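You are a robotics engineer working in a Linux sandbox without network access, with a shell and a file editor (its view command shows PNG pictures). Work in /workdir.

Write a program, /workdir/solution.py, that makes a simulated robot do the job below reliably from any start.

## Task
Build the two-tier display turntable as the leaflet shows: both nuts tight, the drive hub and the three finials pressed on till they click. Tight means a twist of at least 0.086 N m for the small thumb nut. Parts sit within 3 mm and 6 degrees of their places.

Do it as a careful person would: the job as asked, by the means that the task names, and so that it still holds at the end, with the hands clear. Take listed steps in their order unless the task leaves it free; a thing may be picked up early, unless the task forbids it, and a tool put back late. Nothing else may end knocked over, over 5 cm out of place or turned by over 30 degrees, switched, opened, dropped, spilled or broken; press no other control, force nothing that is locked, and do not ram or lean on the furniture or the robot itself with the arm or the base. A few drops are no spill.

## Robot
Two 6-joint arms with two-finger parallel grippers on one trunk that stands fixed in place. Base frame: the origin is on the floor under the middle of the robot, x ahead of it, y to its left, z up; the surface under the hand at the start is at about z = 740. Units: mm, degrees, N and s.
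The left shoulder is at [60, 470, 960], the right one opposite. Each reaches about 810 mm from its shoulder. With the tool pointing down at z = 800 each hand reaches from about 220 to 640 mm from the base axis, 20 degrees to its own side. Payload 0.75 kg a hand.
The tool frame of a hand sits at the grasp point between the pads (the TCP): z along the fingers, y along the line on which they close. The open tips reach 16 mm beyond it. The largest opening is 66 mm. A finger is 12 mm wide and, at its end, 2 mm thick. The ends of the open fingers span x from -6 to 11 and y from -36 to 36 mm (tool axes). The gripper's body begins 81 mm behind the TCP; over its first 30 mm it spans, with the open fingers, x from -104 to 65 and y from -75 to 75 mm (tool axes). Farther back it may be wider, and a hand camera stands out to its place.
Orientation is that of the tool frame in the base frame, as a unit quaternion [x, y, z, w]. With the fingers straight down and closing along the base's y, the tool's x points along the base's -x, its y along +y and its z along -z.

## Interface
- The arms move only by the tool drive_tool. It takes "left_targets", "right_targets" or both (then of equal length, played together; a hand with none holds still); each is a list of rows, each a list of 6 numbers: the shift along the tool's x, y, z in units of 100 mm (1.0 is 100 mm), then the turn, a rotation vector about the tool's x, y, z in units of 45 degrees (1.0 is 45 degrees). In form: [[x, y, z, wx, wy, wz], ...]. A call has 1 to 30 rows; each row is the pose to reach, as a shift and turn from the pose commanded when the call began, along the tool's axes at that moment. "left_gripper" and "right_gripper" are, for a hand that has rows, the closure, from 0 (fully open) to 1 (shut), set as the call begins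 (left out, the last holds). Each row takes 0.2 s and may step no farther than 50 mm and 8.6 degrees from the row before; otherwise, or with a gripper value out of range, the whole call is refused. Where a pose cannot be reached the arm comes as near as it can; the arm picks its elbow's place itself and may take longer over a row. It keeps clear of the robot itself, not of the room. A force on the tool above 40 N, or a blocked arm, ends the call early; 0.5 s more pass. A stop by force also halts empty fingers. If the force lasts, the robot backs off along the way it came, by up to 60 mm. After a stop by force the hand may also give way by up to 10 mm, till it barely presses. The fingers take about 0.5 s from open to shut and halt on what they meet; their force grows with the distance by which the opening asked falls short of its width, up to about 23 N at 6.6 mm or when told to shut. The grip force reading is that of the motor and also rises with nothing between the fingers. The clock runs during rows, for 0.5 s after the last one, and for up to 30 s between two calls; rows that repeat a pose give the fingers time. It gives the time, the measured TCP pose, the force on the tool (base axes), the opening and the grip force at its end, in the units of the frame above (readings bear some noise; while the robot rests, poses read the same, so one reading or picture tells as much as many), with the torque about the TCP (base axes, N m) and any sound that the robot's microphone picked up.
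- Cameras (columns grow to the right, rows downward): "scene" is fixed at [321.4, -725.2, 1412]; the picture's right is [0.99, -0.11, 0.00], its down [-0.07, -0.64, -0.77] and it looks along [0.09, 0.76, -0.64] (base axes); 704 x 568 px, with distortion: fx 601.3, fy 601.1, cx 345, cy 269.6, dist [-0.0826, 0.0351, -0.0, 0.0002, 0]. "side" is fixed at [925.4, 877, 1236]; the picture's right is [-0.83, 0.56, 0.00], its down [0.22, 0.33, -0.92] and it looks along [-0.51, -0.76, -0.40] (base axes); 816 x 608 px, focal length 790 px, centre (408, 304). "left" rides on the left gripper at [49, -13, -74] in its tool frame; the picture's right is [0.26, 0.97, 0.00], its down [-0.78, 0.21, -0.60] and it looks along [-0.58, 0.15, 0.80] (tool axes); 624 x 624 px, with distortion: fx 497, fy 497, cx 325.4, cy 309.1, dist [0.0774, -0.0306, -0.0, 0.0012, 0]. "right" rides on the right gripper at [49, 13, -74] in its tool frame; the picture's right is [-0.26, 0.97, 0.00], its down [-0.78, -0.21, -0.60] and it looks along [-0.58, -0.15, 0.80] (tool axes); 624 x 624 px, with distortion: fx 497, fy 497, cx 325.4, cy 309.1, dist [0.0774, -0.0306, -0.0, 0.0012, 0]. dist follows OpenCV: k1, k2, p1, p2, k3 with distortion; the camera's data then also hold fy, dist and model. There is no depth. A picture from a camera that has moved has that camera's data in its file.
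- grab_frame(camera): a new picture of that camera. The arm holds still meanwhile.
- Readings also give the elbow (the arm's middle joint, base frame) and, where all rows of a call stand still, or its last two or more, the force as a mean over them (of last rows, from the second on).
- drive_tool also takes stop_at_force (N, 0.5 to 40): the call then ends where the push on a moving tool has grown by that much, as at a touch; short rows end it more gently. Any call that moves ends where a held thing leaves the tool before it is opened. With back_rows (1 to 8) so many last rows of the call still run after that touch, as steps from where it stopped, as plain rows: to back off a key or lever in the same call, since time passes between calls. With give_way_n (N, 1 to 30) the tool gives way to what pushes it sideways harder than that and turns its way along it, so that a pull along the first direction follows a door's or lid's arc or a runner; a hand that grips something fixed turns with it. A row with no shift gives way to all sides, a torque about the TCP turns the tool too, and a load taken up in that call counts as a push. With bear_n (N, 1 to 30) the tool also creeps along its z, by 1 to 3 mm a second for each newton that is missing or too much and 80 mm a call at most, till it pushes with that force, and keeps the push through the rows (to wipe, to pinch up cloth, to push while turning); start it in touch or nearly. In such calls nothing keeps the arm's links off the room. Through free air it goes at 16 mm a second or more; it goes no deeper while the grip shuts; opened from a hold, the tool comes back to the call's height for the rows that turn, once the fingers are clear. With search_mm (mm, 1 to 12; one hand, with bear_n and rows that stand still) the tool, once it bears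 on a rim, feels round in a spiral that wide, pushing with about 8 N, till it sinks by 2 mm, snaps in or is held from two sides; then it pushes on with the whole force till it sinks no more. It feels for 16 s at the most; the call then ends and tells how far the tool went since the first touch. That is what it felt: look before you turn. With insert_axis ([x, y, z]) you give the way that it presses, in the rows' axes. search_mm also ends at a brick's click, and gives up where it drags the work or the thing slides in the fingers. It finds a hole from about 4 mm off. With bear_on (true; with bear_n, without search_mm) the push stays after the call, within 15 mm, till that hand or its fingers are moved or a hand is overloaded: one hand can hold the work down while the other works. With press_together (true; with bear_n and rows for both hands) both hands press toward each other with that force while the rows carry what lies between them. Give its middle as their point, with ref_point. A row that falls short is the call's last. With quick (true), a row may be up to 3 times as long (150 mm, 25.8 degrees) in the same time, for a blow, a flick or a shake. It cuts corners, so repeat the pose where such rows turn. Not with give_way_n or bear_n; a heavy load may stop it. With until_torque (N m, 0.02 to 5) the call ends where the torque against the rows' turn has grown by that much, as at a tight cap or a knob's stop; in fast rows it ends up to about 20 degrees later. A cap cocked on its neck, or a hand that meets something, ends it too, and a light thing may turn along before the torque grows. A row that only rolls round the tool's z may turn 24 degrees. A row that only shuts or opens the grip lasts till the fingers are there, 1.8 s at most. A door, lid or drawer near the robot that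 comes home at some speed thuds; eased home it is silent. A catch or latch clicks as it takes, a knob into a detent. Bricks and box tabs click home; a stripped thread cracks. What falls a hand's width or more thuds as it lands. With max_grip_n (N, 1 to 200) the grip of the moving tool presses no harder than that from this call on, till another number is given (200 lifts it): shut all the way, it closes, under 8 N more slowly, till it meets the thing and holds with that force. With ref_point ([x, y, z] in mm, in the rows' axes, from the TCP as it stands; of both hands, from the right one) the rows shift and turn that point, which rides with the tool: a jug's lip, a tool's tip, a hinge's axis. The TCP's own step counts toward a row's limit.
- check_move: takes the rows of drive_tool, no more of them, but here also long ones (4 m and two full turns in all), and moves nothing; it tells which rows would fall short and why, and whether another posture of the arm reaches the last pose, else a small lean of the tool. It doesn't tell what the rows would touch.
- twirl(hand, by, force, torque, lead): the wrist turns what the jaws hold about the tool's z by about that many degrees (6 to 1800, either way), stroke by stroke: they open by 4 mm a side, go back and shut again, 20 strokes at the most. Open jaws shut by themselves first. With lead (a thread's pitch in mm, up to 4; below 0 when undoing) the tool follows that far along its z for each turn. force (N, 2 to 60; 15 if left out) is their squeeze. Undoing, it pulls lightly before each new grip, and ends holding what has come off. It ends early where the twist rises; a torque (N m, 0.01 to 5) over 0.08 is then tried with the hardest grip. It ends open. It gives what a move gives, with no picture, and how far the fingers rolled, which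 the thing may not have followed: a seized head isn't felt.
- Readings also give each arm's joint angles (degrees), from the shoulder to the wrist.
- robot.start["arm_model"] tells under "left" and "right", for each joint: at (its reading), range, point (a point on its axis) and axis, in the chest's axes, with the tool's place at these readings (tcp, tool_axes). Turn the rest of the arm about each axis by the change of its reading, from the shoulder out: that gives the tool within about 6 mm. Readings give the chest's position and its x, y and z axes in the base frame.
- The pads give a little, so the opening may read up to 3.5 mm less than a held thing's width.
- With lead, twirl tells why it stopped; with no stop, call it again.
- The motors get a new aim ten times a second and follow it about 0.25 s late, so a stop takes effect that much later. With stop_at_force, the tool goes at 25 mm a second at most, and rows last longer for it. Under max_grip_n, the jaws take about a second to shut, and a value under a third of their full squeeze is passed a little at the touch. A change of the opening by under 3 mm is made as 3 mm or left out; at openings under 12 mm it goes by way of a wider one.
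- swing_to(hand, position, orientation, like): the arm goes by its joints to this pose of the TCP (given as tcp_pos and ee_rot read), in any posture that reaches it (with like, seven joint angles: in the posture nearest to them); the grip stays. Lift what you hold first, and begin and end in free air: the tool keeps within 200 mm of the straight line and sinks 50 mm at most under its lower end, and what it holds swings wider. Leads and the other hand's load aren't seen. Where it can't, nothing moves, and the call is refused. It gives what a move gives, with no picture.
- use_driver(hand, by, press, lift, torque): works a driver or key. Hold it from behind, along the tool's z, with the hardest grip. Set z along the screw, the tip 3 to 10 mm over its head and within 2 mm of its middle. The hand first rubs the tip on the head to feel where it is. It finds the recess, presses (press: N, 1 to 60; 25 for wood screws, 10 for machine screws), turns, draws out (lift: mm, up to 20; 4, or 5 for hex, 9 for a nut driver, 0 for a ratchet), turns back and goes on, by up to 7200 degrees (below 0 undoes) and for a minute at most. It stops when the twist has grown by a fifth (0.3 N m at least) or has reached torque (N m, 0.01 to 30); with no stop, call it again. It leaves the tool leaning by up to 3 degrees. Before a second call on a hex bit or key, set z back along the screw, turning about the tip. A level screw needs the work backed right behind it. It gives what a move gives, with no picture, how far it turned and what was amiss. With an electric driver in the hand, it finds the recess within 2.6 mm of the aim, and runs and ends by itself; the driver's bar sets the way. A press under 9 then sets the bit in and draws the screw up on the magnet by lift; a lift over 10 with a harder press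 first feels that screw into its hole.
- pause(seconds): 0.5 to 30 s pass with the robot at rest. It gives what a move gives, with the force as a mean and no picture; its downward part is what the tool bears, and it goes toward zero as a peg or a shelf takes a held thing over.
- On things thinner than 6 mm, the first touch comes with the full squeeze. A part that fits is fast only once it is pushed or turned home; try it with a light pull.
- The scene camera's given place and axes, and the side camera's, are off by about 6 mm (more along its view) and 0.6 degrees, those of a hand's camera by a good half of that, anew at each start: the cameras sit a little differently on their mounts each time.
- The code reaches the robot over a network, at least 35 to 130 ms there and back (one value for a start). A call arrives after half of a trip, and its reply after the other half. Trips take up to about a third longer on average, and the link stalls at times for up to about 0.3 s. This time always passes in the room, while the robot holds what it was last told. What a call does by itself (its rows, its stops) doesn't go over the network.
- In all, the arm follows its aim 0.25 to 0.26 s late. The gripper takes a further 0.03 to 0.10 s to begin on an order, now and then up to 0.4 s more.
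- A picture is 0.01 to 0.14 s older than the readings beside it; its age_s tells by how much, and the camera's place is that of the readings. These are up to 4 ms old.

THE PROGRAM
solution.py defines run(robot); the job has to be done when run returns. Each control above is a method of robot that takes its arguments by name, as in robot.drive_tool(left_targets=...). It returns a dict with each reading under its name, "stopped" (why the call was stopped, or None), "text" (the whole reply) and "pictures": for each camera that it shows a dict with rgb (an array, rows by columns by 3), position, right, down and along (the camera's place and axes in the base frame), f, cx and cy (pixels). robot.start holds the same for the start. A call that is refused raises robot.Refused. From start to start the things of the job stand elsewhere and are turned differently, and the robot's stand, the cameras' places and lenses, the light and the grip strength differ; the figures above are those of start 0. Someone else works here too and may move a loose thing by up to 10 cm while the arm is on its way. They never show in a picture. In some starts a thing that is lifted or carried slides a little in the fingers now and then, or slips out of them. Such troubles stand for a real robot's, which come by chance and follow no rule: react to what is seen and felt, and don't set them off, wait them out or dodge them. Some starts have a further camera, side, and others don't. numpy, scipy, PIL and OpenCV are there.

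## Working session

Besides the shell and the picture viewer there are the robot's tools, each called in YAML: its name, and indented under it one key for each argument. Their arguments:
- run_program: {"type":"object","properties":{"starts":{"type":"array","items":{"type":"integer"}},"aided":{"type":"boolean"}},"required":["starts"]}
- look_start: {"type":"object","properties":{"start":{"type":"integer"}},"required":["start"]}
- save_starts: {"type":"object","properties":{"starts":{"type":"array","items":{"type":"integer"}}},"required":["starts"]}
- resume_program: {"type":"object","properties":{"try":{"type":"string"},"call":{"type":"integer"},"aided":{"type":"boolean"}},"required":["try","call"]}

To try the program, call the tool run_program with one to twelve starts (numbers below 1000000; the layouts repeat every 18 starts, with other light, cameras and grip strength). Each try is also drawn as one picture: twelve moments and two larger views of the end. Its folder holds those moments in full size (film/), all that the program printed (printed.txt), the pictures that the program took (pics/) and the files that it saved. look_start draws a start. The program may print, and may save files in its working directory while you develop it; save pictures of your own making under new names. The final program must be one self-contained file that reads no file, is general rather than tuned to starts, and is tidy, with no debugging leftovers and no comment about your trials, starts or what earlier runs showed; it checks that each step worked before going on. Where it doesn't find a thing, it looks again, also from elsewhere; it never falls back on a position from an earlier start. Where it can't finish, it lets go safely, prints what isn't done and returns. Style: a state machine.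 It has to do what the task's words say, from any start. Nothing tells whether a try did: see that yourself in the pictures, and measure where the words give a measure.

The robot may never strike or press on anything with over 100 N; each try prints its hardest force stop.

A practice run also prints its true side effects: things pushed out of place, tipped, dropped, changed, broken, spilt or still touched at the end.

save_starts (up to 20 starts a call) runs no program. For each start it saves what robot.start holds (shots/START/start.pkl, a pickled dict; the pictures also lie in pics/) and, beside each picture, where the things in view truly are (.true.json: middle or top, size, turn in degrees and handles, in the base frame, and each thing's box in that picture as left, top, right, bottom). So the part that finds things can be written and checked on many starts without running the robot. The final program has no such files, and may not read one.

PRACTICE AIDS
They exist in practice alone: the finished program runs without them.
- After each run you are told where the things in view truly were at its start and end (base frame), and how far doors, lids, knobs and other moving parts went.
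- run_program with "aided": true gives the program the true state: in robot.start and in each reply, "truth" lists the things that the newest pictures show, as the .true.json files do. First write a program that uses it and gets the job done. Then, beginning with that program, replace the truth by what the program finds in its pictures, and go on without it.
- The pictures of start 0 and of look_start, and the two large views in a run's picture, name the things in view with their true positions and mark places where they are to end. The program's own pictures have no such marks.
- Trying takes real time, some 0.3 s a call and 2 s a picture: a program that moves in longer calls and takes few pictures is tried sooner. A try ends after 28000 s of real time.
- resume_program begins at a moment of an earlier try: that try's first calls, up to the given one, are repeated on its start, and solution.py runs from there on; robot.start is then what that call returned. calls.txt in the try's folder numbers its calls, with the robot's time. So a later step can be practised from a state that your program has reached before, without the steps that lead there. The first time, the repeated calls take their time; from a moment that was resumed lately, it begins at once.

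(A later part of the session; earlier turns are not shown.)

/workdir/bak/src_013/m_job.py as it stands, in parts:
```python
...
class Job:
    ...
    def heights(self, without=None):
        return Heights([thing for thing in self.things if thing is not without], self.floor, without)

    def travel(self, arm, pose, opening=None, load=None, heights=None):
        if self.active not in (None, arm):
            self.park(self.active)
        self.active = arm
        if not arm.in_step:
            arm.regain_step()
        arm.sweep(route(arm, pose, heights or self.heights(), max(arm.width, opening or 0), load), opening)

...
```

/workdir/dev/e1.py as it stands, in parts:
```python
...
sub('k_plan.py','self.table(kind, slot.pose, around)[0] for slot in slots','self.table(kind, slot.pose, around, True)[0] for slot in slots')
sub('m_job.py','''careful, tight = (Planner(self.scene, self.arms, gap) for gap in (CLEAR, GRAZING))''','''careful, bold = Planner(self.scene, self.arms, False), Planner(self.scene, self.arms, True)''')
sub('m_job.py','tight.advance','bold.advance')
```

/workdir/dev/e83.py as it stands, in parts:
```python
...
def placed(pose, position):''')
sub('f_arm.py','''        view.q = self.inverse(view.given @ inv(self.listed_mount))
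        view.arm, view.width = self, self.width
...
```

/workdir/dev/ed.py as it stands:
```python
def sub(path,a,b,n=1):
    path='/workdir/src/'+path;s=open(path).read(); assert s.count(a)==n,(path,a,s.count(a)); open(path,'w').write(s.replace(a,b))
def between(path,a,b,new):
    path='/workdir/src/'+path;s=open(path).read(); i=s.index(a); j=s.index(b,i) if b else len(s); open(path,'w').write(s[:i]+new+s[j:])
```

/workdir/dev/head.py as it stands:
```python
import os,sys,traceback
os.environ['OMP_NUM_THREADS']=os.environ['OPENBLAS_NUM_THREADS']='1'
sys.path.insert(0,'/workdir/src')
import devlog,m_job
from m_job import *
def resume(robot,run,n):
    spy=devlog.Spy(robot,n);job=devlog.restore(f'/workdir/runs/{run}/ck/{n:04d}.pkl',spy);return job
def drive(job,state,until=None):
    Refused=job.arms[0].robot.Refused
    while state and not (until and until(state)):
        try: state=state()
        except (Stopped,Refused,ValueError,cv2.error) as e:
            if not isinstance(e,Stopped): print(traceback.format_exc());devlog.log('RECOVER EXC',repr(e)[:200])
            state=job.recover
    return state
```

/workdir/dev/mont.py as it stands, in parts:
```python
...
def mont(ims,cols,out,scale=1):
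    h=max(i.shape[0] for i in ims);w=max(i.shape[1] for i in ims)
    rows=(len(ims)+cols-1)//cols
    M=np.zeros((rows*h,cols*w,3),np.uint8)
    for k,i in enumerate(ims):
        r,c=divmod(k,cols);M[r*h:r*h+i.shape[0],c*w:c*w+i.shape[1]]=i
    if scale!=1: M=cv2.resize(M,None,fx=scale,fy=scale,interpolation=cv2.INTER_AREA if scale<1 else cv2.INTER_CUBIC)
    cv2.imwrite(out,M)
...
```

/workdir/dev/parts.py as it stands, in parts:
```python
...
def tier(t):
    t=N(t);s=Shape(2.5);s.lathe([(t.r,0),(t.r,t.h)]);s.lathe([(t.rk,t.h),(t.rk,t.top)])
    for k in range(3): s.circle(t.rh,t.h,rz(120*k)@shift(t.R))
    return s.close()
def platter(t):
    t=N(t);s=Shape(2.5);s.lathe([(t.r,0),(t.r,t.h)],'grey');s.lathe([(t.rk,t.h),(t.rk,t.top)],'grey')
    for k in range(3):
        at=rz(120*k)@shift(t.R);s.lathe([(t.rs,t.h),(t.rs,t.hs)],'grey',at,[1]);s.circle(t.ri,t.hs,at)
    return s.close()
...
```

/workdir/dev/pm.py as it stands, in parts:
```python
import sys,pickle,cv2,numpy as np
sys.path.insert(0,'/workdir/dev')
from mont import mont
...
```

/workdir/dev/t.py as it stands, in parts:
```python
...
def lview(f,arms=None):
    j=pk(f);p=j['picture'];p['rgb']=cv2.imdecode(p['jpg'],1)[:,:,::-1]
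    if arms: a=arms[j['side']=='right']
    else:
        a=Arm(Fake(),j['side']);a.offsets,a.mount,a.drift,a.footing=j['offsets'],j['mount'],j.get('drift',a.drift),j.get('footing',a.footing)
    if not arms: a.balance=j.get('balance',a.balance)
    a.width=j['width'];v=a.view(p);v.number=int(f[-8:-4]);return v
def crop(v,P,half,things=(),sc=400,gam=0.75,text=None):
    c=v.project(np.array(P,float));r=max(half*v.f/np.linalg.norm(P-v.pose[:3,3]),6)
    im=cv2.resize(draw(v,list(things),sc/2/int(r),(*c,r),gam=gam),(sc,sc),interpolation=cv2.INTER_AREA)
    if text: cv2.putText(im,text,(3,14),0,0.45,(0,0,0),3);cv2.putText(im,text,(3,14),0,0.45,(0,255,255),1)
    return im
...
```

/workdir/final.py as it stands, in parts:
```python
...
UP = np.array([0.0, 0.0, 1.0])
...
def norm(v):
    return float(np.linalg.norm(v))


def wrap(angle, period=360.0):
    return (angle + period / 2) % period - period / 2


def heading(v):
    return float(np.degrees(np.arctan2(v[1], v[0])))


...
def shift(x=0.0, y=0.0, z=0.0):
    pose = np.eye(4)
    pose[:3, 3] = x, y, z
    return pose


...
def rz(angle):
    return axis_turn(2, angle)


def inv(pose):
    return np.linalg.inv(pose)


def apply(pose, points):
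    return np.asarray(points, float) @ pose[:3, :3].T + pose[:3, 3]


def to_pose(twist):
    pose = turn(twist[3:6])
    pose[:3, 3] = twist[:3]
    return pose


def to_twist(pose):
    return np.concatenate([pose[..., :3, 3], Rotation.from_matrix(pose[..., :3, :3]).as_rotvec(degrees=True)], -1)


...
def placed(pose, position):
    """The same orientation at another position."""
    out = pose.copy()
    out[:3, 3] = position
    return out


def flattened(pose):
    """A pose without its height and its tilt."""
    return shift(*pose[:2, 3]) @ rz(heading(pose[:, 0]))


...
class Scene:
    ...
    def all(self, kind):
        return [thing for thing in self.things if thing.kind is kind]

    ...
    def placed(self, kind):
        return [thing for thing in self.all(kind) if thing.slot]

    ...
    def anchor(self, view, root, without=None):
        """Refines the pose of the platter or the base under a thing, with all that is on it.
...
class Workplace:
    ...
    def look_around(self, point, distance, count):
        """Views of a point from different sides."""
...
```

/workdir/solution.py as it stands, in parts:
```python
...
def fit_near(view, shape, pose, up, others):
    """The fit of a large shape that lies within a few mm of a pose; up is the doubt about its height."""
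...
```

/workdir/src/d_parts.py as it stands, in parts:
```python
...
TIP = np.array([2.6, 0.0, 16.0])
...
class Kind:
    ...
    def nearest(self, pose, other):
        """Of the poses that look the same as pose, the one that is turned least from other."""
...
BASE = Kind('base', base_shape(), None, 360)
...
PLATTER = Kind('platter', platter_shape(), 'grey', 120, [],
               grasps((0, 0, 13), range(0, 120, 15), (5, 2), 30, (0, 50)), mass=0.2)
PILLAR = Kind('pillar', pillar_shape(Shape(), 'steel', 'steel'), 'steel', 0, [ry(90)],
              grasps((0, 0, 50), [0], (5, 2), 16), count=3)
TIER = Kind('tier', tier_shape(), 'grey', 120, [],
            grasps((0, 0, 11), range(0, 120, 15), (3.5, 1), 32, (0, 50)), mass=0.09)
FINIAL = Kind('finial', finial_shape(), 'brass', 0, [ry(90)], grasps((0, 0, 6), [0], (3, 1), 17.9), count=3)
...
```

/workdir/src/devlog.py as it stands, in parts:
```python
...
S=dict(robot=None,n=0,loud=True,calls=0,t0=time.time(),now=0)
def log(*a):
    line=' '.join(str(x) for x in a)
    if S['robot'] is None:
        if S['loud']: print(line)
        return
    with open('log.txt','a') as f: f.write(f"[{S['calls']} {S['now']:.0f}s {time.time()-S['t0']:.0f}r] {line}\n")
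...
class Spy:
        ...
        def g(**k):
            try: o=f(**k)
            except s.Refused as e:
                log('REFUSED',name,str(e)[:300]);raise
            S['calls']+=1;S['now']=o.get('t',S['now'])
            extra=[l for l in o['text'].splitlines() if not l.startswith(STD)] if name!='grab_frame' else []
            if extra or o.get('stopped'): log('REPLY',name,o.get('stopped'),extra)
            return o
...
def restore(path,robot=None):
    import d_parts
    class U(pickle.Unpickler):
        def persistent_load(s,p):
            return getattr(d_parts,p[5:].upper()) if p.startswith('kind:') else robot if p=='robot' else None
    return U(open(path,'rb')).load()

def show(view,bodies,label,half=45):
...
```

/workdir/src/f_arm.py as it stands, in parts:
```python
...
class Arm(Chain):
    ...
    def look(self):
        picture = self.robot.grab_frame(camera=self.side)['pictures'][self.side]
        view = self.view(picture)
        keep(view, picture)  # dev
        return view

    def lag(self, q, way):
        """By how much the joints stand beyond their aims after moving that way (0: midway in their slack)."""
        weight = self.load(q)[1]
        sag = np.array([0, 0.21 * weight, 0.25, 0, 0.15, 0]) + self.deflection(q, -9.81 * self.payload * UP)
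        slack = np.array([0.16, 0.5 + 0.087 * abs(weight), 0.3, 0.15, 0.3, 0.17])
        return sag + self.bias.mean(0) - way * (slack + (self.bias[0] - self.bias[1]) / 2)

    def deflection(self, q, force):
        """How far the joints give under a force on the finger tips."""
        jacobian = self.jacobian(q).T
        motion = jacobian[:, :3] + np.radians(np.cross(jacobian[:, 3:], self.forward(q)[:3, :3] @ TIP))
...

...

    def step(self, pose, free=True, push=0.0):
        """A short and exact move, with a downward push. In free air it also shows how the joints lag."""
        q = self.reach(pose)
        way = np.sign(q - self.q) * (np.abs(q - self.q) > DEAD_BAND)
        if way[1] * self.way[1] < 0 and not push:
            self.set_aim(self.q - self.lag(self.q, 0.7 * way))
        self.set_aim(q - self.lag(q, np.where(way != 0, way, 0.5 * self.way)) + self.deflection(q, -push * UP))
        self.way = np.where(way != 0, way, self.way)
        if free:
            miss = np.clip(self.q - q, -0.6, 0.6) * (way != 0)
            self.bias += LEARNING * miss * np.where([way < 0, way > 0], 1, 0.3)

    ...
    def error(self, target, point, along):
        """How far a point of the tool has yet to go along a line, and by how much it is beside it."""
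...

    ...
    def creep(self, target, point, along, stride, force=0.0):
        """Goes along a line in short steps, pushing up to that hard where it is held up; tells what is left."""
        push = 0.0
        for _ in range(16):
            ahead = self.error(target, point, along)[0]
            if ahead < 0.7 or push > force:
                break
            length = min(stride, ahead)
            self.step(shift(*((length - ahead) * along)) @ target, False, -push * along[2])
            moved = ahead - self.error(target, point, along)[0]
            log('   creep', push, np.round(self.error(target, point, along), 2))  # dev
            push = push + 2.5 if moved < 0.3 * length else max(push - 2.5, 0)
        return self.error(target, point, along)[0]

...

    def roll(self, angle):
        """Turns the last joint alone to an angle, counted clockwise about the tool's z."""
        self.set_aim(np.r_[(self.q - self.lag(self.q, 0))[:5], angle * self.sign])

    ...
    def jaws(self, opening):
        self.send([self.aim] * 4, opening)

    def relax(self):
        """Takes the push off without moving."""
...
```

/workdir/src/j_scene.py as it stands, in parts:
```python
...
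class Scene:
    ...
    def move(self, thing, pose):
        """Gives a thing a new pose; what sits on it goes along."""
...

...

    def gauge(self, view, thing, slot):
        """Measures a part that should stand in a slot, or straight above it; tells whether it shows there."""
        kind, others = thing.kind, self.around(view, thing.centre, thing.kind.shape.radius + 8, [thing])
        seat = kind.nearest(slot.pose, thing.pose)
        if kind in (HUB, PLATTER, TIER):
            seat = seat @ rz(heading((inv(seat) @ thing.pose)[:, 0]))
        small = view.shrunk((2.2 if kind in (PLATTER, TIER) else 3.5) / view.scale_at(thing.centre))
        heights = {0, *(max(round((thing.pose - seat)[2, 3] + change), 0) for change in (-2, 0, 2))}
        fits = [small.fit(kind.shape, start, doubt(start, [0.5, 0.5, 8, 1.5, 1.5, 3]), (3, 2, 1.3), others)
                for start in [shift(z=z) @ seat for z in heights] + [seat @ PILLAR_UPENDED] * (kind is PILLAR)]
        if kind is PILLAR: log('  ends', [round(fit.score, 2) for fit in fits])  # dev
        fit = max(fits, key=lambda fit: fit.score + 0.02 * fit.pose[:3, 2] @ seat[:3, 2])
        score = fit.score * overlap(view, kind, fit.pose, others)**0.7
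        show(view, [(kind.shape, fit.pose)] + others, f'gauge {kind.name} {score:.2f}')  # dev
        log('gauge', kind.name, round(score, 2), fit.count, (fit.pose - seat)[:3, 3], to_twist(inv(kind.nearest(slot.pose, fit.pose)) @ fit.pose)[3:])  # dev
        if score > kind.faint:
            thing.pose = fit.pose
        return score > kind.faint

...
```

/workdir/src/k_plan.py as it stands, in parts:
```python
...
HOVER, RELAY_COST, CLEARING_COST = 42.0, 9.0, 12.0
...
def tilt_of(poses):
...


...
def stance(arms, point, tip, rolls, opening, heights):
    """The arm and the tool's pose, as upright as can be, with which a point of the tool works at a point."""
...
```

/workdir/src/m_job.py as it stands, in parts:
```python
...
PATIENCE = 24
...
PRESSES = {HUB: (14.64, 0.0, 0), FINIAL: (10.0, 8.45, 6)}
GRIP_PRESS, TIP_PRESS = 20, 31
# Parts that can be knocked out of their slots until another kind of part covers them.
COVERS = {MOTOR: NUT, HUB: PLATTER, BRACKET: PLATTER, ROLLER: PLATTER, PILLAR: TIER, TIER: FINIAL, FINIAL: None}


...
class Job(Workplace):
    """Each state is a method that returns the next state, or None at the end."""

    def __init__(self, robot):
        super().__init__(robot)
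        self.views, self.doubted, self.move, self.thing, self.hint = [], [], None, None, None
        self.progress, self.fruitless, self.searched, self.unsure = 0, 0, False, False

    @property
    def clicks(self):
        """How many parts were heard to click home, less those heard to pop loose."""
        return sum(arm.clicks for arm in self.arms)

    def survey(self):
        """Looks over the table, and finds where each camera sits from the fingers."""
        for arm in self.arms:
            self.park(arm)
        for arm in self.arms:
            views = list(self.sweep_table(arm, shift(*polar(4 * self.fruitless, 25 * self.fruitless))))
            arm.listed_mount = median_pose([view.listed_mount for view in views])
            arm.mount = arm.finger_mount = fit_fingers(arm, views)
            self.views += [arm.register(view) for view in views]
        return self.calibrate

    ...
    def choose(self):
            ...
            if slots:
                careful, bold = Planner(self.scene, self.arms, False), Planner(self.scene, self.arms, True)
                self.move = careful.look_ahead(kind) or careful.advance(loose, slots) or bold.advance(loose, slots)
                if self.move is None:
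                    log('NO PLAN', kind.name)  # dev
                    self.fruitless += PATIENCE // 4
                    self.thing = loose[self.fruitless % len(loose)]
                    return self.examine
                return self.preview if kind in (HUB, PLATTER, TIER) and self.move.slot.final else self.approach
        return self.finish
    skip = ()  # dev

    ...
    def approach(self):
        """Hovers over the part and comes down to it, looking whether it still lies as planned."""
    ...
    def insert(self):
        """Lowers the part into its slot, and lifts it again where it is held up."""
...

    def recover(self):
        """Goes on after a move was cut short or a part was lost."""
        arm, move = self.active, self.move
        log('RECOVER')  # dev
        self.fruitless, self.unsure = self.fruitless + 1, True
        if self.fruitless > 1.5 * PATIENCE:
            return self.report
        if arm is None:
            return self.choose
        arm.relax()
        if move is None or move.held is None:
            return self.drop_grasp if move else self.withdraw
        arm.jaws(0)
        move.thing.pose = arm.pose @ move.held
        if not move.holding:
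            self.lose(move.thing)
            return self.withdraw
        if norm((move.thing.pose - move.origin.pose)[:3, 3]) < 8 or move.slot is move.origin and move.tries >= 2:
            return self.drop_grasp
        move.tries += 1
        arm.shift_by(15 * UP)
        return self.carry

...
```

```bash
cd /workdir && export OMP_NUM_THREADS=1 && cat > dev/y3.py <<'E'
from t import *
devlog.S['loud']=False
# truth: platter offset from the base (mean of pillars, platter, tier less mean of brackets), and its turn
T={124:(1.0,.3,0),125:(1,-.4,0),126:(.5,1.1,0),127:(1.3,-.3,1),128:(.4,-1,0),129:(-1,-.6,.7),130:(2,.25,0),131:(.75,-.8,-.3),132:(1.0,-1,-1.2),133:(1.3,0,-2),134:(-1.8,.7,-.8),135:(-.4,-1.25,-.4),136:(.75,-.8,-.4),137:(.4,0,0),138:(.8,-.8,0),139:(.25,-1.5,-1.2)}
def rel(sc,v):
    b,p=sc.all(BASE)[0],sc.placed(PLATTER)[0]
    if not(sc.anchor(v,b) and sc.anchor(v,p)): return None
    o=inv(b.pose)@p.pose
    return np.r_[o[:3,3]-[0,0,41.9],wrap(heading(o[:,0])+30,120)]
for d in [d for p in sys.argv[1:] for d in sorted(glob.glob(f'runs/{p}*'))]:
    cks=sorted(glob.glob(d+'/ck/*.pkl'));views=sorted(glob.glob(d+'/views/*.pkl'));out=[]
    for f in cks[-14:]:
        sc=devlog.restore(f).scene
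        if not sc.placed(PLATTER): continue
        n=len(sc.placed(PILLAR))+len(sc.placed(TIER))+sum(t.fast for t in sc.placed(FINIAL))
        if n in (1,2): continue
        v=lview([g for g in views if int(g[-8:-4])<=int(f[-8:-4])][-1]);r=rel(sc,v)
        if r is not None: out.append(f'{n}:'+','.join(f'{x:.1f}' for x in r))
    print(d[-3:],' '.join(out),'T',T.get(int(d[-3:])),flush=True)
E
python dev/y3.py 062 > /tmp/y0 & python dev/y3.py 063 > /tmp/y1; wait; cat /tmp/y0 /tmp/y1; sed -n '/^def hub_shape/,/^def /p;/^def platter_shape/,/^def /p;/^def tier_shape/,/^def /p;/^def grasps/,/^class /p' src/d_parts.py; grep -n -A8 "def nearest\|def miss" src/d_parts.py; grep -n -A4 "^def flattened\|^def median_pose\|^def placed" src/*.py
```

```text
124 3:1.3,-0.2,0.7,-0.6 3:1.2,-0.1,0.6,-0.5 3:2.7,1.8,0.1,-0.9 4:1.9,-0.3,0.5,-0.7 5:1.6,-0.3,1.3,-0.7 5:2.1,-0.3,1.1,-0.9 6:1.8,0.1,0.5,-1.2 6:1.6,-1.1,0.7,-0.7 6:1.3,-0.4,1.3,-0.0 6:1.0,-0.4,1.2,-0.1 7:1.2,-1.6,0.9,0.0 7:1.8,-0.5,0.9,-0.1 T (1.0, 0.3, 0)
125 0:1.1,-0.3,0.0,-0.1 3:1.6,-1.1,0.4,0.0 3:1.6,-1.0,0.5,-0.2 4:1.5,-0.8,0.5,-0.3 5:1.3,-0.9,1.0,0.2 6:1.0,-0.6,1.3,0.1 6:1.3,-1.0,0.7,0.5 6:1.2,-0.6,0.5,0.1 7:1.0,-0.7,1.0,-0.4 7:0.8,-0.6,0.5,0.2 T (1, -0.4, 0)
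126 0:0.7,-0.2,0.0,0.0 3:0.1,0.6,-0.4,-0.2 3:0.1,0.5,-0.5,-0.2 4:0.2,1.4,-0.5,-0.3 4:0.1,1.6,-1.4,-0.0 5:-0.3,1.6,0.1,0.2 5:-1.0,2.2,-0.2,0.2 5:-0.0,1.3,-1.7,-0.1 6:-0.1,1.7,-0.3,0.4 6:0.4,1.9,-0.0,-0.1 7:-0.2,1.9,-0.0,0.3 7:-0.2,1.9,-0.1,0.2 T (0.5, 1.1, 0)
127 0:0.6,-0.4,0.1,0.4 3:0.6,0.0,0.6,0.5 3:0.8,-0.1,0.4,0.6 4:0.3,0.5,0.2,0.8 5:-0.3,-0.7,-0.6,0.5 5:-0.3,-0.8,0.1,0.6 6:0.1,-0.3,0.5,0.5 6:0.6,-0.1,0.9,1.0 7:1.1,-0.9,1.0,0.6 7:1.7,-0.9,0.8,0.6 T (1.3, -0.3, 1)
128 3:1.2,-0.2,-0.3,-0.7 3:1.2,-0.3,-0.3,-0.8 4:1.4,-0.3,-0.3,-0.7 4:0.9,-0.1,0.6,-0.4 5:0.9,-0.3,0.3,-0.4 5:0.7,-0.3,0.3,-0.5 5:0.0,-0.8,0.3,0.5 6:0.4,-0.7,0.1,0.6 6:-0.0,-1.1,0.1,1.2 6:-0.3,-1.1,-0.6,0.2 6:-0.3,-1.1,-0.5,1.2 7:0.1,-1.2,-0.3,1.4 7:0.2,-0.4,-0.6,1.5 T (0.4, -1, 0)
129 3:-0.1,0.2,-0.1,0.4 3:-0.2,0.2,-0.1,0.5 3:1.1,1.3,0.2,0.2 4:0.4,0.5,0.1,0.4 5:-0.3,0.4,-0.2,0.4 5:-0.2,-0.2,0.8,0.5 6:-0.6,-0.5,0.1,0.5 6:-0.8,-0.6,0.2,1.0 6:-1.6,-0.2,0.4,0.7 6:-1.6,-0.4,0.3,1.3 7:-1.3,-0.1,0.6,1.3 7:-1.0,-0.3,0.5,1.1 T (-1, -0.6, 0.7)
130 0:0.6,-0.2,0.1,-0.1 3:1.6,-1.2,0.2,0.1 3:1.9,-1.1,0.0,0.1 3:1.7,0.1,0.2,0.6 4:1.7,-1.2,0.1,-0.3 5:1.9,-0.9,0.5,-0.0 6:2.3,-0.8,0.5,0.0 7:2.4,-0.7,0.3,-0.0 7:2.4,-0.5,0.4,0.2 T (2, 0.25, 0)
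131 0:0.3,0.2,-0.0,0.2 3:1.2,-0.7,0.8,0.3 3:1.2,-0.6,0.7,0.0 3:2.2,0.8,0.4,-0.4 4:1.1,-0.6,0.6,-0.3 4:1.9,-1.2,0.6,-0.3 5:1.0,-1.1,0.4,-0.3 5:1.7,-1.0,1.2,-0.4 6:1.3,-1.3,0.7,-0.2 7:1.2,-1.1,1.0,0.5 7:1.0,-1.0,1.1,0.1 T (0.75, -0.8, -0.3)
132 0:0.9,-0.3,-0.0,-0.5 3:-0.1,-1.9,-0.2,-1.2 3:-0.4,-1.2,0.4,-1.1 3:1.3,0.6,-0.0,-1.2 4:0.0,-1.5,0.2,-1.0 5:1.0,-1.5,0.3,-1.0 6:-0.4,-1.7,0.4,-0.8 7:0.8,-1.0,0.5,-1.5 7:0.8,-1.1,0.4,-1.4 T (1.0, -1, -1.2)
133 0:0.8,-0.4,-0.0,-0.5 3:1.6,-0.6,0.2,-0.7 3:1.6,-0.7,0.2,-0.7 3:2.3,1.0,-0.3,-0.9 4:1.7,-0.5,0.5,-0.8 5:2.2,-0.4,0.2,-1.0 6:1.8,-0.2,0.7,-0.9 6:1.8,-0.2,1.4,-1.0 6:1.7,-0.4,1.3,-1.2 7:1.7,-0.6,1.0,-1.3 7:1.8,-0.2,1.6,-1.6 T (1.3, 0, -2)
134 0:1.0,0.2,-0.1,0.1 3:0.7,0.6,0.4,-0.3 3:0.9,0.5,0.2,-0.3 4:0.6,0.8,0.2,-0.2 4:0.7,0.2,0.2,-0.0 5:-0.0,0.2,0.1,-0.1 5:-1.0,1.0,0.8,0.0 6:-0.9,0.9,0.8,0.0 7:-1.6,0.9,0.5,-0.4 7:-1.3,1.0,0.3,-0.2 T (-1.8, 0.7, -0.8)
135 3:0.2,-0.8,-0.1,-0.5 3:0.3,-0.9,-0.1,-0.4 3:1.8,1.6,-0.4,-0.6 4:0.1,-0.7,-0.2,-0.5 5:-0.1,-1.0,-0.8,-0.7 5:0.3,-1.4,0.3,-0.6 6:-0.2,-1.0,-0.0,-0.5 6:-0.2,-1.3,0.4,-0.5 6:-0.3,-1.3,0.3,-0.8 6:-0.3,-1.3,0.3,-0.3 7:-0.0,-1.4,0.4,-0.4 7:0.2,-1.9,0.6,-0.5 T (-0.4, -1.25, -0.4)
136 0:0.0,-0.2,-0.0,-0.6 3:0.3,-0.5,0.3,-0.9 3:0.3,-0.2,0.1,-1.0 4:0.8,0.1,0.0,-1.2 5:1.9,-0.2,1.0,-0.6 6:0.7,-0.7,-0.1,-0.1 6:1.4,-0.5,0.5,0.3 6:1.7,-0.3,0.6,-0.4 7:1.6,0.2,0.1,-0.3 7:2.1,0.2,0.2,-0.6 T (0.75, -0.8, -0.4)
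137 0:0.0,0.0,-0.0,-0.1 3:0.4,-0.3,0.3,0.1 3:0.8,-0.4,-0.0,0.1 3:1.8,1.5,-0.2,-0.4 4:0.7,-0.3,0.2,-0.1 5:0.6,-0.9,0.3,-0.2 6:0.7,-0.4,0.6,0.3 7:0.9,-0.4,0.5,0.5 7:0.9,-0.3,0.6,0.1 T (0.4, 0, 0)
138 3:2.6,0.6,-0.1,-0.6 4:0.6,-1.4,0.2,-0.0 4:0.5,-1.3,0.5,0.2 5:0.7,-1.4,0.5,0.2 5:-0.2,-1.7,0.4,0.4 5:0.3,-1.3,0.4,0.2 6:-0.2,-1.3,0.6,0.7 6:-0.5,-1.1,0.6,0.2 6:0.1,-0.9,0.5,0.6 6:0.3,-0.8,0.6,-0.1 7:0.1,-0.4,0.1,0.6 7:0.4,-0.3,0.5,0.8 T (0.8, -0.8, 0)
139 0:1.1,-0.4,0.0,-1.0 3:1.1,-0.5,0.5,-1.1 3:1.6,-0.9,0.0,-1.2 3:1.4,-0.5,0.2,-1.3 4:1.2,-0.7,0.5,-1.2 5:1.5,-0.5,0.3,-1.3 6:1.2,-1.2,0.3,-1.4 6:0.7,-1.2,0.8,-1.4 6:0.9,-1.2,0.7,-1.0 7:0.6,-0.9,0.0,-1.1 7:0.5,-1.2,0.5,-1.1 T (0.25, -1.5, -1.2)
def hub_shape():
    s = Shape(1.2)
    s.lathe([(14.04, 0), (14.04, 9.35)], 'red')
    s.lathe([(5, 9.35), (5, 13.6), (4, 14.64)], 'red', rims=[0, 2])
    s.circle(3.2, 0)
    for k in range(3):
        rib = [(-3, 9.35), (3, 9.35), (3, 11.3), (0.86, 14.63), (-0.86, 14.63), (-3, 11.3)]
        s.prism(rib, 3, 13.8, 'red', rz(120 * k + 90) @ rx(90))
    return s


def fork_shape(block, slot, top, colour):
def platter_shape():
    s = Shape(2.5)
    s.lathe([(90, 0), (90, 5)], 'grey')
    s.lathe([(14.9, 5), (14.9, 24.1)], 'grey')
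    s.lathe([(19.7, -7), (19.7, 0)], 'grey', rims=[0])
    for k in range(3):
        at = rz(120 * k) @ shift(PILLAR_RADIUS)
        s.lathe([(9, 5), (9, 19.3)], 'grey', at, [1])
        s.circle(4.9, 19.3, at)
    return s


def pillar_shape(s, body, top):
def tier_shape():
    s = Shape(2.5)
    s.lathe([(66, 0), (66, 4.9)], 'grey')
    s.lathe([(16, 4.9), (16, 19.7)], 'grey')
    for k in range(3):
        s.circle(4.35, 4.9, rz(120 * k) @ shift(PILLAR_RADIUS))
    return s


def finial_shape():
def grasps(centre, closings, depths, width, leans=(0, 180), tip=TIP, makeshift=False):
    pitches = [p for p in (*range(-55, 56, 5), *range(60, 301, 15)) if leans[0] <= abs(wrap(p)) <= leans[1]]
    return [Grasp(centre, closing, pitch, depth, width, cost, tip, makeshift)
            for closing in closings for pitch in pitches for cost, depth in enumerate(depths)]


class Kind:
230:    def nearest(self, pose, other):
231-        """Of the poses that look the same as pose, the one that is turned least from other."""
232-        options = []
233-        for flip in self.flips:
234-            m = (inv(pose @ flip) @ other)[:2, :2]
235-            angle = heading((m[0, 0] + m[1, 1], m[1, 0] - m[0, 1]))
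236-            options.append(pose @ flip @ rz(angle - wrap(angle, self.period) if self.period else angle))
237-        return max(options, key=lambda option: (option[:3, :3] * other[:3, :3]).sum())
238-
239:    def miss(self, pose, goal):
240-        """How far a pose is from a goal, in mm and in degrees."""
241-        pose, centre = self.nearest(pose, goal), self.shape.centre
242-        return norm(apply(pose, centre) - apply(goal, centre)), norm(to_twist(inv(goal) @ pose)[3:])
243-
244-
245-BASE = Kind('base', base_shape(), None, 360)
246-CRADLE = Kind('cradle', cradle_shape(), None, 180)
247-HOLDER = Kind('holder', holder_shape(), None, 0)
src/a_geom.py:92:def median_pose(poses):
src/a_geom.py-93-    return to_pose(np.median([to_twist(pose @ inv(poses[0])) for pose in poses], axis=0)) @ poses[0]
src/a_geom.py-94-
src/a_geom.py-95-
src/a_geom.py:96:def placed(pose, position):
src/a_geom.py-97-    """The same orientation at another position."""
src/a_geom.py-98-    out = pose.copy()
src/a_geom.py-99-    out[:3, 3] = position
src/a_geom.py-100-    return out
--
src/a_geom.py:103:def flattened(pose):
src/a_geom.py-104-    """A pose without its height and its tilt."""
src/a_geom.py-105-    return shift(*pose[:2, 3]) @ rz(heading(pose[:, 0]))
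src/a_geom.py-106-
src/a_geom.py-107-
```

```bash
cd /workdir && export OMP_NUM_THREADS=1 && grep -n "\.step(.*,.*)" src/*.py | grep -v "z=\|shift(\*(-" ; grep -n -B1 -A14 "^class Grasp" src/d_parts.py; grep -n "^TIP\| TIP =" src/*.py; cat > /tmp/e.py <<'E'
import sys;sys.path.insert(0,'/workdir/dev')
from ed import *
sub('f_arm.py','''    def step(self, pose, free=True, push=0.0):
        """A short and exact move, with a downward push. In free air it also shows how the joints lag."""''','''    def step(self, pose, free=True, force=0 * UP):
        """A short and exact move that pushes with a force. In free air it also shows how the joints lag."""''')
sub('f_arm.py','''< 0 and not push:''','''< 0 and not force.any():''')
sub('f_arm.py','''self.deflection(q, -push * UP))''','''self.deflection(q, force))''')
sub('f_arm.py','''False, -push * along[2])''','''False, push * along * UP)''')
sub('f_arm.py','''    def roll(self, angle):''','''    def drag(self, target, point):
        """Eases a held thing over to a target on the same level, with a pull and a twist that stay small."""
        pivot, pull = shift(*apply(target, point)), np.zeros(3)
        for _ in range(16):
            offset = -apply(inv(pivot) @ self.pose, point) * [1, 1, 0]
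            turn = heading((target @ inv(self.pose))[:, 0])
            log('   drag', offset.round(2), round(turn, 2), pull.round(1), self.reply[self.side + '_contact_force'], self.reply[self.side + '_wrist_torque'], round(apply(inv(pivot) @ self.pose, point)[2], 2))  # dev
            if norm(offset) < 0.4 and abs(turn) < 0.4 or norm(pull) > 5:
                break
            self.step(pivot @ rz(np.clip(turn, -0.4, 0.4) - turn) @ inv(pivot) @ target, False, pull)
            pull += 0.3 * offset

    def roll(self, angle):''')
sub('g_world.py','''    @property
    def centre(self):''','''    @property
    def home(self):
        """Where a placed thing would be if nothing under it had any play."""
        parent = self.slot.parent
        return self.kind.nearest(parent.home @ self.slot.offset, self.pose) if parent else self.pose

    @property
    def centre(self):''')
sub('m_job.py','''GRIP_PRESS, TIP_PRESS = 20, 31
''','''GRIP_PRESS, TIP_PRESS = 20, 31
# How far the pillars may stand from their places over the base: as wanted, and at most.
CENTRED, TOLERANCE = 2.2, 3.0
''')
sub('m_job.py','''0, 0, False, False
''','''0, 0, False, False
        self.play, self.stray, self.centrings = np.eye(4), 0.0, 0
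''')
sub('m_job.py','''else self.approach
        return self.finish
''','''else self.approach
        return self.measure
''')
sub('m_job.py','''    def recover(self):''','''    def measure(self):
        """Measures from several sides how far the platter, with all on it, has strayed in its play on the hub."""
        scene, (platter,) = self.scene, self.scene.placed(PLATTER)
        twists = [to_twist(flattened(inv(platter.home) @ platter.pose))
                  for view in self.look_around(platter.centre + 30 * UP, 240, 3)
                  if all(scene.anchor(view, root) for root in (*scene.placed(BASE), platter))]
        if not twists:
            self.fruitless, self.unsure = self.fruitless + PATIENCE // 3, True
            return self.choose
        self.play = to_pose(np.mean(twists, axis=0))
        self.stray = max(norm((self.play @ slot.offset - slot.offset)[:3, 3]) for slot in platter.slots)
        log('MEASURE', np.round(twists, 1)[:, [0, 1, 5]].tolist(), round(self.stray, 2), (platter.home @ self.play - platter.home)[:2, 3])  # dev
        return self.centre if self.stray > CENTRED and self.centrings < 3 else self.finish

    def centre(self):
        """Takes the turntable by the knob of its tier and eases it back to the middle of its play."""
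        self.centrings += 1
        (platter,), (tier,), tip = self.scene.placed(PLATTER), self.scene.placed(TIER), TIP - 3 * UP
        arm, tool = stance(self.arms, apply(tier.pose, 11 * UP), tip, [-60, 0, 60], 44, self.scene.heights(tier))
        self.travel(arm, tool @ shift(z=-HOVER), 44)
        self.unsure = True
        if self.scene.anchor(arm.look(), platter):
            tool = shift(*(apply(tier.pose, 11 * UP) - apply(tool, tip))) @ tool
            arm.approach(tool, tip, tool[:3, 2], (HOVER - 10, 16, 6, 0), 0.7)
            arm.jaws(0)
            log('knob', arm.width, round(tilt_of(tool)), np.round(arm.error(tool, tip, -UP), 2))  # dev
            arm.drag(platter.pose @ inv(platter.pose @ self.play) @ arm.pose, tip)
            arm.relax()
            arm.jaws(44)
        return self.withdraw

    def recover(self):''')
E
python /tmp/e.py; ls runs/054_start85/ck | tail -1; ls runs/063_start133/ck | tail -1; tail -2 runs/054_start85/calls.txt
```

```text
src/f_arm.py:197:            self.step(shift(*(share * offset)) @ start, share == 1)
src/f_arm.py:231:            self.step(shift(*((length - ahead) * along)) @ target, False, -push * along[2])
192-
193:class Grasp:
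194-    """The tool's pose in a part's frame, and the part's width between the fingers.
195-
196-    A makeshift grasp only serves to fetch a part that can't be taken otherwise.
197-    """
198-
199-    def __init__(self, centre, closing, pitch, depth, width, cost, tip, makeshift):
200-        self.pose = shift(*centre) @ rz(closing) @ ry(pitch) @ TOOL_DOWN @ shift(*(depth * UP - tip))
201-        self.width, self.cost, self.makeshift = width, cost, makeshift
202-
203-    def clears(self, shape):
204-        tips, fingers, body = (apply(self.pose, points) for points in hand_points(round(self.width + 2)))
205-        return shape.clearance(np.r_[tips, fingers]).min() > 0.3 and shape.clearance(body).min() > 6
206-
207-
src/d_parts.py:11:TIP = np.array([2.6, 0.0, 16.0])
1286.pkl
1252.pkl
1286 1639.2 s grab_frame
1287 1643.7 s drive_tool
```

```bash
cd /workdir && cat > dev/res_c.py <<'E'
import sys,os,glob;sys.path.insert(0,'/workdir/dev')
from head import *
def run(robot):
    s=os.getcwd().split('start')[-1]
    r=[d for d in sorted(glob.glob(f'/workdir/runs/*_start{s}')) if len(glob.glob(d+'/ck/*'))>20][-1]
    n=int(sorted(glob.glob(r+'/ck/*.pkl'))[-1][-8:-4])
    job=resume(robot,os.path.basename(r),n)
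    job.play,job.stray,job.centrings=np.eye(4),0.0,0
    if os.path.exists('/workdir/dev/centred.txt'): m_job.CENTRED=float(open('/workdir/dev/centred.txt').read())
    drive(job,job.choose)
E
cp dev/res_c.py solution.py
```

```text
(no output)
```

resume_program:
  try: "054_start85"
  call: 1286

```text
start 85: the program ran to its end; ended at 1782 s after 96 calls; force stops 0; side effects: none; picture: runs/065_start85/film.png
truly, at the start (base frame, mm): green gear motor middle [612.0, 81.0, 767.0], turned -90.0 degrees; roller bracket middle [377.0, 301.0, 766.0], turned -170.0 degrees; orange roller middle [415.0, 85.0, 762.0], turned 175.0 degrees; roller bracket middle [648.0, 400.0, 766.0], turned -172.0 degrees; orange roller middle [415.0, 27.0, 762.0], turned 175.0 degrees; roller bracket middle [377.0, 237.0, 766.0], turned -121.0 degrees; orange roller middle [415.0, -31.0, 762.0], turned 175.0 degrees; roller bracket middle [369.0, 379.0, 766.0], turned -21.0 degrees; orange roller middle [415.0, -89.0, 762.0], turned 175.0 degrees; black platter middle [573.0, 604.0, 766.0], turned 127.0 degrees; pillar middle [555.0, 90.0, 788.0], turned -90.0 degrees; pillar middle [555.0, 40.0, 788.0], turned -90.0 degrees; pillar middle [555.0, -10.0, 788.0], turned -90.0 degrees; white upper tier middle [645.0, -70.0, 771.0], turned -90.0 degrees; small thumb nut middle [699.0, 301.0, 755.0], turned 156.0 degrees; small thumb nut middle [558.0, -187.0, 755.0], turned 54.0 degrees
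truly, at the end (base frame, mm): green gear motor middle [541.0, 215.0, 779.0], turned -90.0 degrees; roller bracket middle [492.0, 289.0, 778.0], turned 135.0 degrees; orange roller middle [589.0, 289.0, 791.0], turned -45.0 degrees; roller bracket middle [588.0, 193.0, 778.0], turned -45.0 degrees; orange roller middle [493.0, 288.0, 791.0], turned 47.0 degrees; roller bracket middle [589.0, 288.0, 778.0], turned -135.0 degrees; orange roller middle [589.0, 192.0, 791.0], turned -135.0 degrees; roller bracket middle [492.0, 192.0, 778.0], turned -135.0 degrees; orange roller middle [493.0, 192.0, 791.0], turned -45.0 degrees; black platter middle [540.0, 242.0, 813.0], turned 120.0 degrees; pillar middle [495.0, 215.0, 848.0], turned 38.0 degrees; pillar middle [540.0, 294.0, 848.0], turned -59.0 degrees; pillar middle [585.0, 216.0, 848.0], turned -59.0 degrees; white upper tier middle [540.0, 242.0, 883.0], turned 1.0 degrees; small thumb nut middle [512.0, 226.0, 787.0], turned -135.0 degrees; small thumb nut middle [569.0, 226.0, 787.0], turned 102.0 degrees
Done: all parts are in place, both nuts withstood 0.092 N m, and 4 parts clicked.
```

```bash
cd /workdir; cut -c1-150 runs/065_start85/log.txt | sed -e 's/ [0-9]*s [0-9]*r\]/]/' -e 's/  */ /g' | grep -v "anchor\|gauge\|yaw" | head -60
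```

```text
[1292] MEASURE [[1.9, -1.3, -2.5], [1.8, -1.1, -2.3], [1.2, -0.5, -3.0]] 3.74 [ 0.95 -1.67]
[1296] step 32.0 [31.55 0.79]
[1297] step 16 [16.21 0.34]
[1298] step 6 [6.92 0.53]
[1299] step 0 [-1.43 0.41]
[1300] knob 30.8 0 [-3.05 0.28]
[1300] drag [-0.98 1.65 0. ] 2.6 [0. 0. 0.] [-2.4, 1.1, 0.8] [-0.08, -0.09, 0.02] -0.0
[1302] drag [ 0.13 0.76 -0. ] 1.93 [-0.3 0.5 0. ] [16.7, -10.2, 1.8] [0.04, 0.38, 0.02] 0.58
[1303] drag [-0.03 -0.52 -0. ] 1.39 [-0.3 0.7 0. ] [-15.1, 6.9, -3.4] [-0.2, -0.18, 0.0] 0.51
[1304] drag [-0.88 -0.13 -0. ] 1.01 [-0.3 0.6 0. ] [-17.3, 9.1, -3.3] [-0.21, -0.29, -0.03] 0.8
[1305] drag [-0.23 -0.22 -0. ] 0.51 [-0.5 0.5 0. ] [17.9, -9.8, 1.5] [0.13, 0.33, -0.04] 0.57
[1306] drag [-0.05 -0.53 -0. ] -0.06 [-0.6 0.5 0. ] [-12.7, 6.0, -1.9] [0.0, -0.12, -0.07] 1.09
[1307] drag [-0.42 -0.45 -0. ] -0.17 [-0.6 0.3 0. ] [3.0, -1.7, 4.9] [0.13, 0.22, -0.01] 0.39
[1308] drag [-0.44 -0.31 -0. ] -0.02 [-0.7 0.2 0. ] [14.7, -6.4, 10.4] [0.2, 0.44, -0.05] 0.06
[1309] drag [ 0.4 -0.2 -0. ] -0.05 [-0.9 0.1 0. ] [-15.9, 8.8, -3.5] [-0.13, -0.32, -0.05] 0.7
[1310] drag [-0.04 0.36 -0. ] -0.02 [-0.8 0. 0. ] [-14.9, 8.1, -1.2] [0.08, 0.25, 0.01] 0.33
[1324] MEASURE [[1.7, -0.8, -2.0], [1.8, -0.9, -2.0], [1.5, -0.4, -2.2]] 3.3 [ 1.11 -1.42]
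[1328] step 32.0 [32.72 1.19]
[1329] step 16 [16.18 0.33]
[1330] step 6 [5.56 0.79]
[1331] step 0 [-0.07 0.5 ]
[1332] knob 30.8 0 [-0.74 0.47]
[1332] drag [-1.12 1.4 0. ] 2.05 [0. 0. 0.] [2.9, -1.4, 4.5] [0.08, 0.27, 0.02] -0.0
[1334] drag [-0.59 0.77 -0. ] 1.86 [-0.3 0.4 0. ] [17.7, -9.3, 1.7] [0.05, 0.31, 0.0] 0.74
[1335] drag [ 0.17 0.18 -0. ] 1.15 [-0.5 0.6 0. ] [-16.5, 7.8, -3.3] [-0.08, -0.32, -0.06] 0.5
[1336] drag [-0.21 -0.22 -0. ] 0.83 [-0.5 0.7 0. ] [18.2, -9.3, 1.2] [0.16, 0.26, 0.01] 0.64
[1337] drag [-0.15 -0.24 -0. ] 0.43 [-0.5 0.6 0. ] [-15.5, 8.5, -3.2] [-0.19, -0.24, -0.04] 0.5
[1338] drag [-0.13 -0.24 -0. ] 0.14 [-0.6 0.6 0. ] [3.0, -0.4, 2.8] [0.07, 0.22, -0.04] 0.45
[1352] MEASURE [[1.8, -1.0, -1.9], [1.8, -1.1, -1.8], [1.8, -1.0, -1.7]] 3.27 [ 1.07 -1.8 ]
[1355] step 32.0 [31.34 0.49]
[1357] step 16 [16.13 0.62]
[1358] step 6 [5.65 0.46]
[1359] step 0 [0.23 0.47]
[1360] knob 30.8 0 [0.02 0.52]
[1360] drag [-1.07 1.82 0. ] 1.82 [0. 0. 0.] [4.2, -1.6, 6.8] [0.1, 0.46, -0.01] -0.01
[1362] drag [-0.64 1. -0. ] 1.6 [-0.3 0.5 0. ] [17.9, -8.7, 0.6] [0.17, 0.36, 0.01] 0.29
[1363] drag [-0.27 0.2 -0. ] 0.95 [-0.5 0.8 0. ] [-15.5, 7.6, -3.9] [-0.12, -0.36, -0.01] 0.67
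[1364] drag [-0.26 0.05 -0. ] 0.47 [-0.6 0.9 0. ] [17.4, -8.7, 1.9] [-0.03, 0.44, 0.03] 0.56
[1365] drag [-0.49 -0.22 -0. ] 0.16 [-0.7 0.9 0. ] [11.4, -5.7, 2.2] [0.21, -0.02, -0.08] 0.44
[1366] drag [-0.24 -0.52 -0. ] -0.21 [-0.8 0.9 0. ] [-12.2, 6.7, -1.3] [-0.11, -0.19, -0.04] 0.37
[1367] drag [ 0.33 -0.1 -0. ] 0.09 [-0.9 0.7 0. ] [-15.0, 7.8, -4.0] [-0.22, -0.35, -0.01] 0.73
[1381] MEASURE [[2.1, -1.0, -1.8], [2.1, -1.1, -1.8], [2.1, -0.8, -1.7]] 3.48 [ 1.37 -1.84]
```

```bash
cd /workdir && export OMP_NUM_THREADS=1 && cp bak/solution_062.py solution.py && cat > /tmp/e.py <<'E'
import sys;sys.path.insert(0,'/workdir/dev')
from ed import *
sub('j_scene.py','''    def gauge(self, view, thing, slot):''','''    def play(self, view, platter):
        """How the platter is shifted and turned from its home, as a twist; None unless it and the base show."""
        base, = self.placed(BASE)
        others = [thing.body for thing in self.things if thing.slot and thing is not base]
        fit = fit_near(view, BASE.shape, base.pose, 1.0, others)
        log('bare base', round(fit.score, 2), fit.count, to_twist(inv(base.pose) @ fit.pose))  # dev
        if fit.score < 0.4 or fit.count < 40:
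            return None
        self.move(base, fit.pose)
        return to_twist(flattened(inv(platter.home) @ platter.pose)) if self.anchor(view, platter) else None

    def gauge(self, view, thing, slot):''')
sub('m_job.py','''        scene, (platter,) = self.scene, self.scene.placed(PLATTER)
        twists = [to_twist(flattened(inv(platter.home) @ platter.pose))
                  for view in self.look_around(platter.centre + 30 * UP, 240, 3)
                  if all(scene.anchor(view, root) for root in (*scene.placed(BASE), platter))]
''','''        platter, = self.scene.placed(PLATTER)
        twists = [self.scene.play(view, platter) for view in self.look_around(platter.centre + 30 * UP, 240, 3)]
        twists = [twist for twist in twists if twist is not None]
''')
E
python /tmp/e.py; cat > dev/y4.py <<'E'
from t import *
d='runs/065_start85';ims=[]
cks=sorted(glob.glob(d+'/ck/*.pkl'))
for n in (1292,1324,1352,1381):
    sc=devlog.restore([c for c in cks if int(c[-8:-4])<n][-1]).scene;p=sc.placed(PLATTER)[0]
    for f in [f for f in sorted(glob.glob(d+'/views/*.pkl')) if int(f[-8:-4])<=n][-3:]:
        v=lview(f);t=sc.play(v,p);print('   =>',n,(p.pose-p.home)[:3,3],t[5].round(2))
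        if n==1381: ims.append(crop(v,p.centre,150,[sc.all(BASE)[0].body,p.body],sc=500))
mont(ims,3,'/tmp/a.png')
E
python dev/y4.py | grep -v "anchor\|yaw" | paste - - | cut -c1-150
```

```text
bare base 0.94 99 [ 0.71 -0.11  0.01 -0.02 -0.01 -0.11]	   => 1292 [ 0.77 -1.91  0.58] -2.57
bare base 0.87 149 [-0.59  0.07  0.1   0.03  0.02  0.04]	   => 1292 [ 0.93 -1.62  0.66] -2.12
bare base 0.96 111 [-0.54 -0.68 -0.18  0.09  0.03 -0.07]	   => 1292 [ 0.77 -0.81  0.2 ] -3.0
bare base 0.95 111 [ 0.36 -0.49  0.15 -0.01  0.03 -0.69]	   => 1324 [ 0.62 -0.52  0.77] -1.35
bare base 0.96 103 [ 0.52 -0.48 -0.06  0.02  0.01 -0.05]	   => 1324 [ 0.42 -0.52  0.56] -1.53
bare base 0.82 156 [-0.61 -0.32 -0.15  0.07  0.13  0.04]	   => 1324 [0.51 0.18 0.31] -1.64
bare base 0.95 110 [ 0.7  -2.09  0.18 -0.01  0.04 -0.98]	   => 1352 [0.33 0.51 0.74] -0.93
bare base 0.97 100 [ 0.74 -0.35  0.03  0.02  0.   -0.  ]	   => 1352 [0.03 0.47 0.48] -1.07
bare base 0.82 159 [-0.84 -0.22 -0.15  0.07  0.18 -0.01]	   => 1352 [0.07 1.   0.39] -0.9
bare base 0.96 110 [ 0.98 -2.83  0.62 -0.01  0.08 -1.85]	   => 1381 [-0.1   1.35  0.71] 0.12
bare base 0.96 99 [ 0.59 -0.46 -0.14  0.05  0.02  0.01]	   => 1381 [-0.5   1.35  0.43] 0.21
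bare base 0.82 153 [-0.79 -0.43 -0.17  0.06  0.16 -0.05]	   => 1381 [-0.47  1.97  0.6 ] 0.26
```

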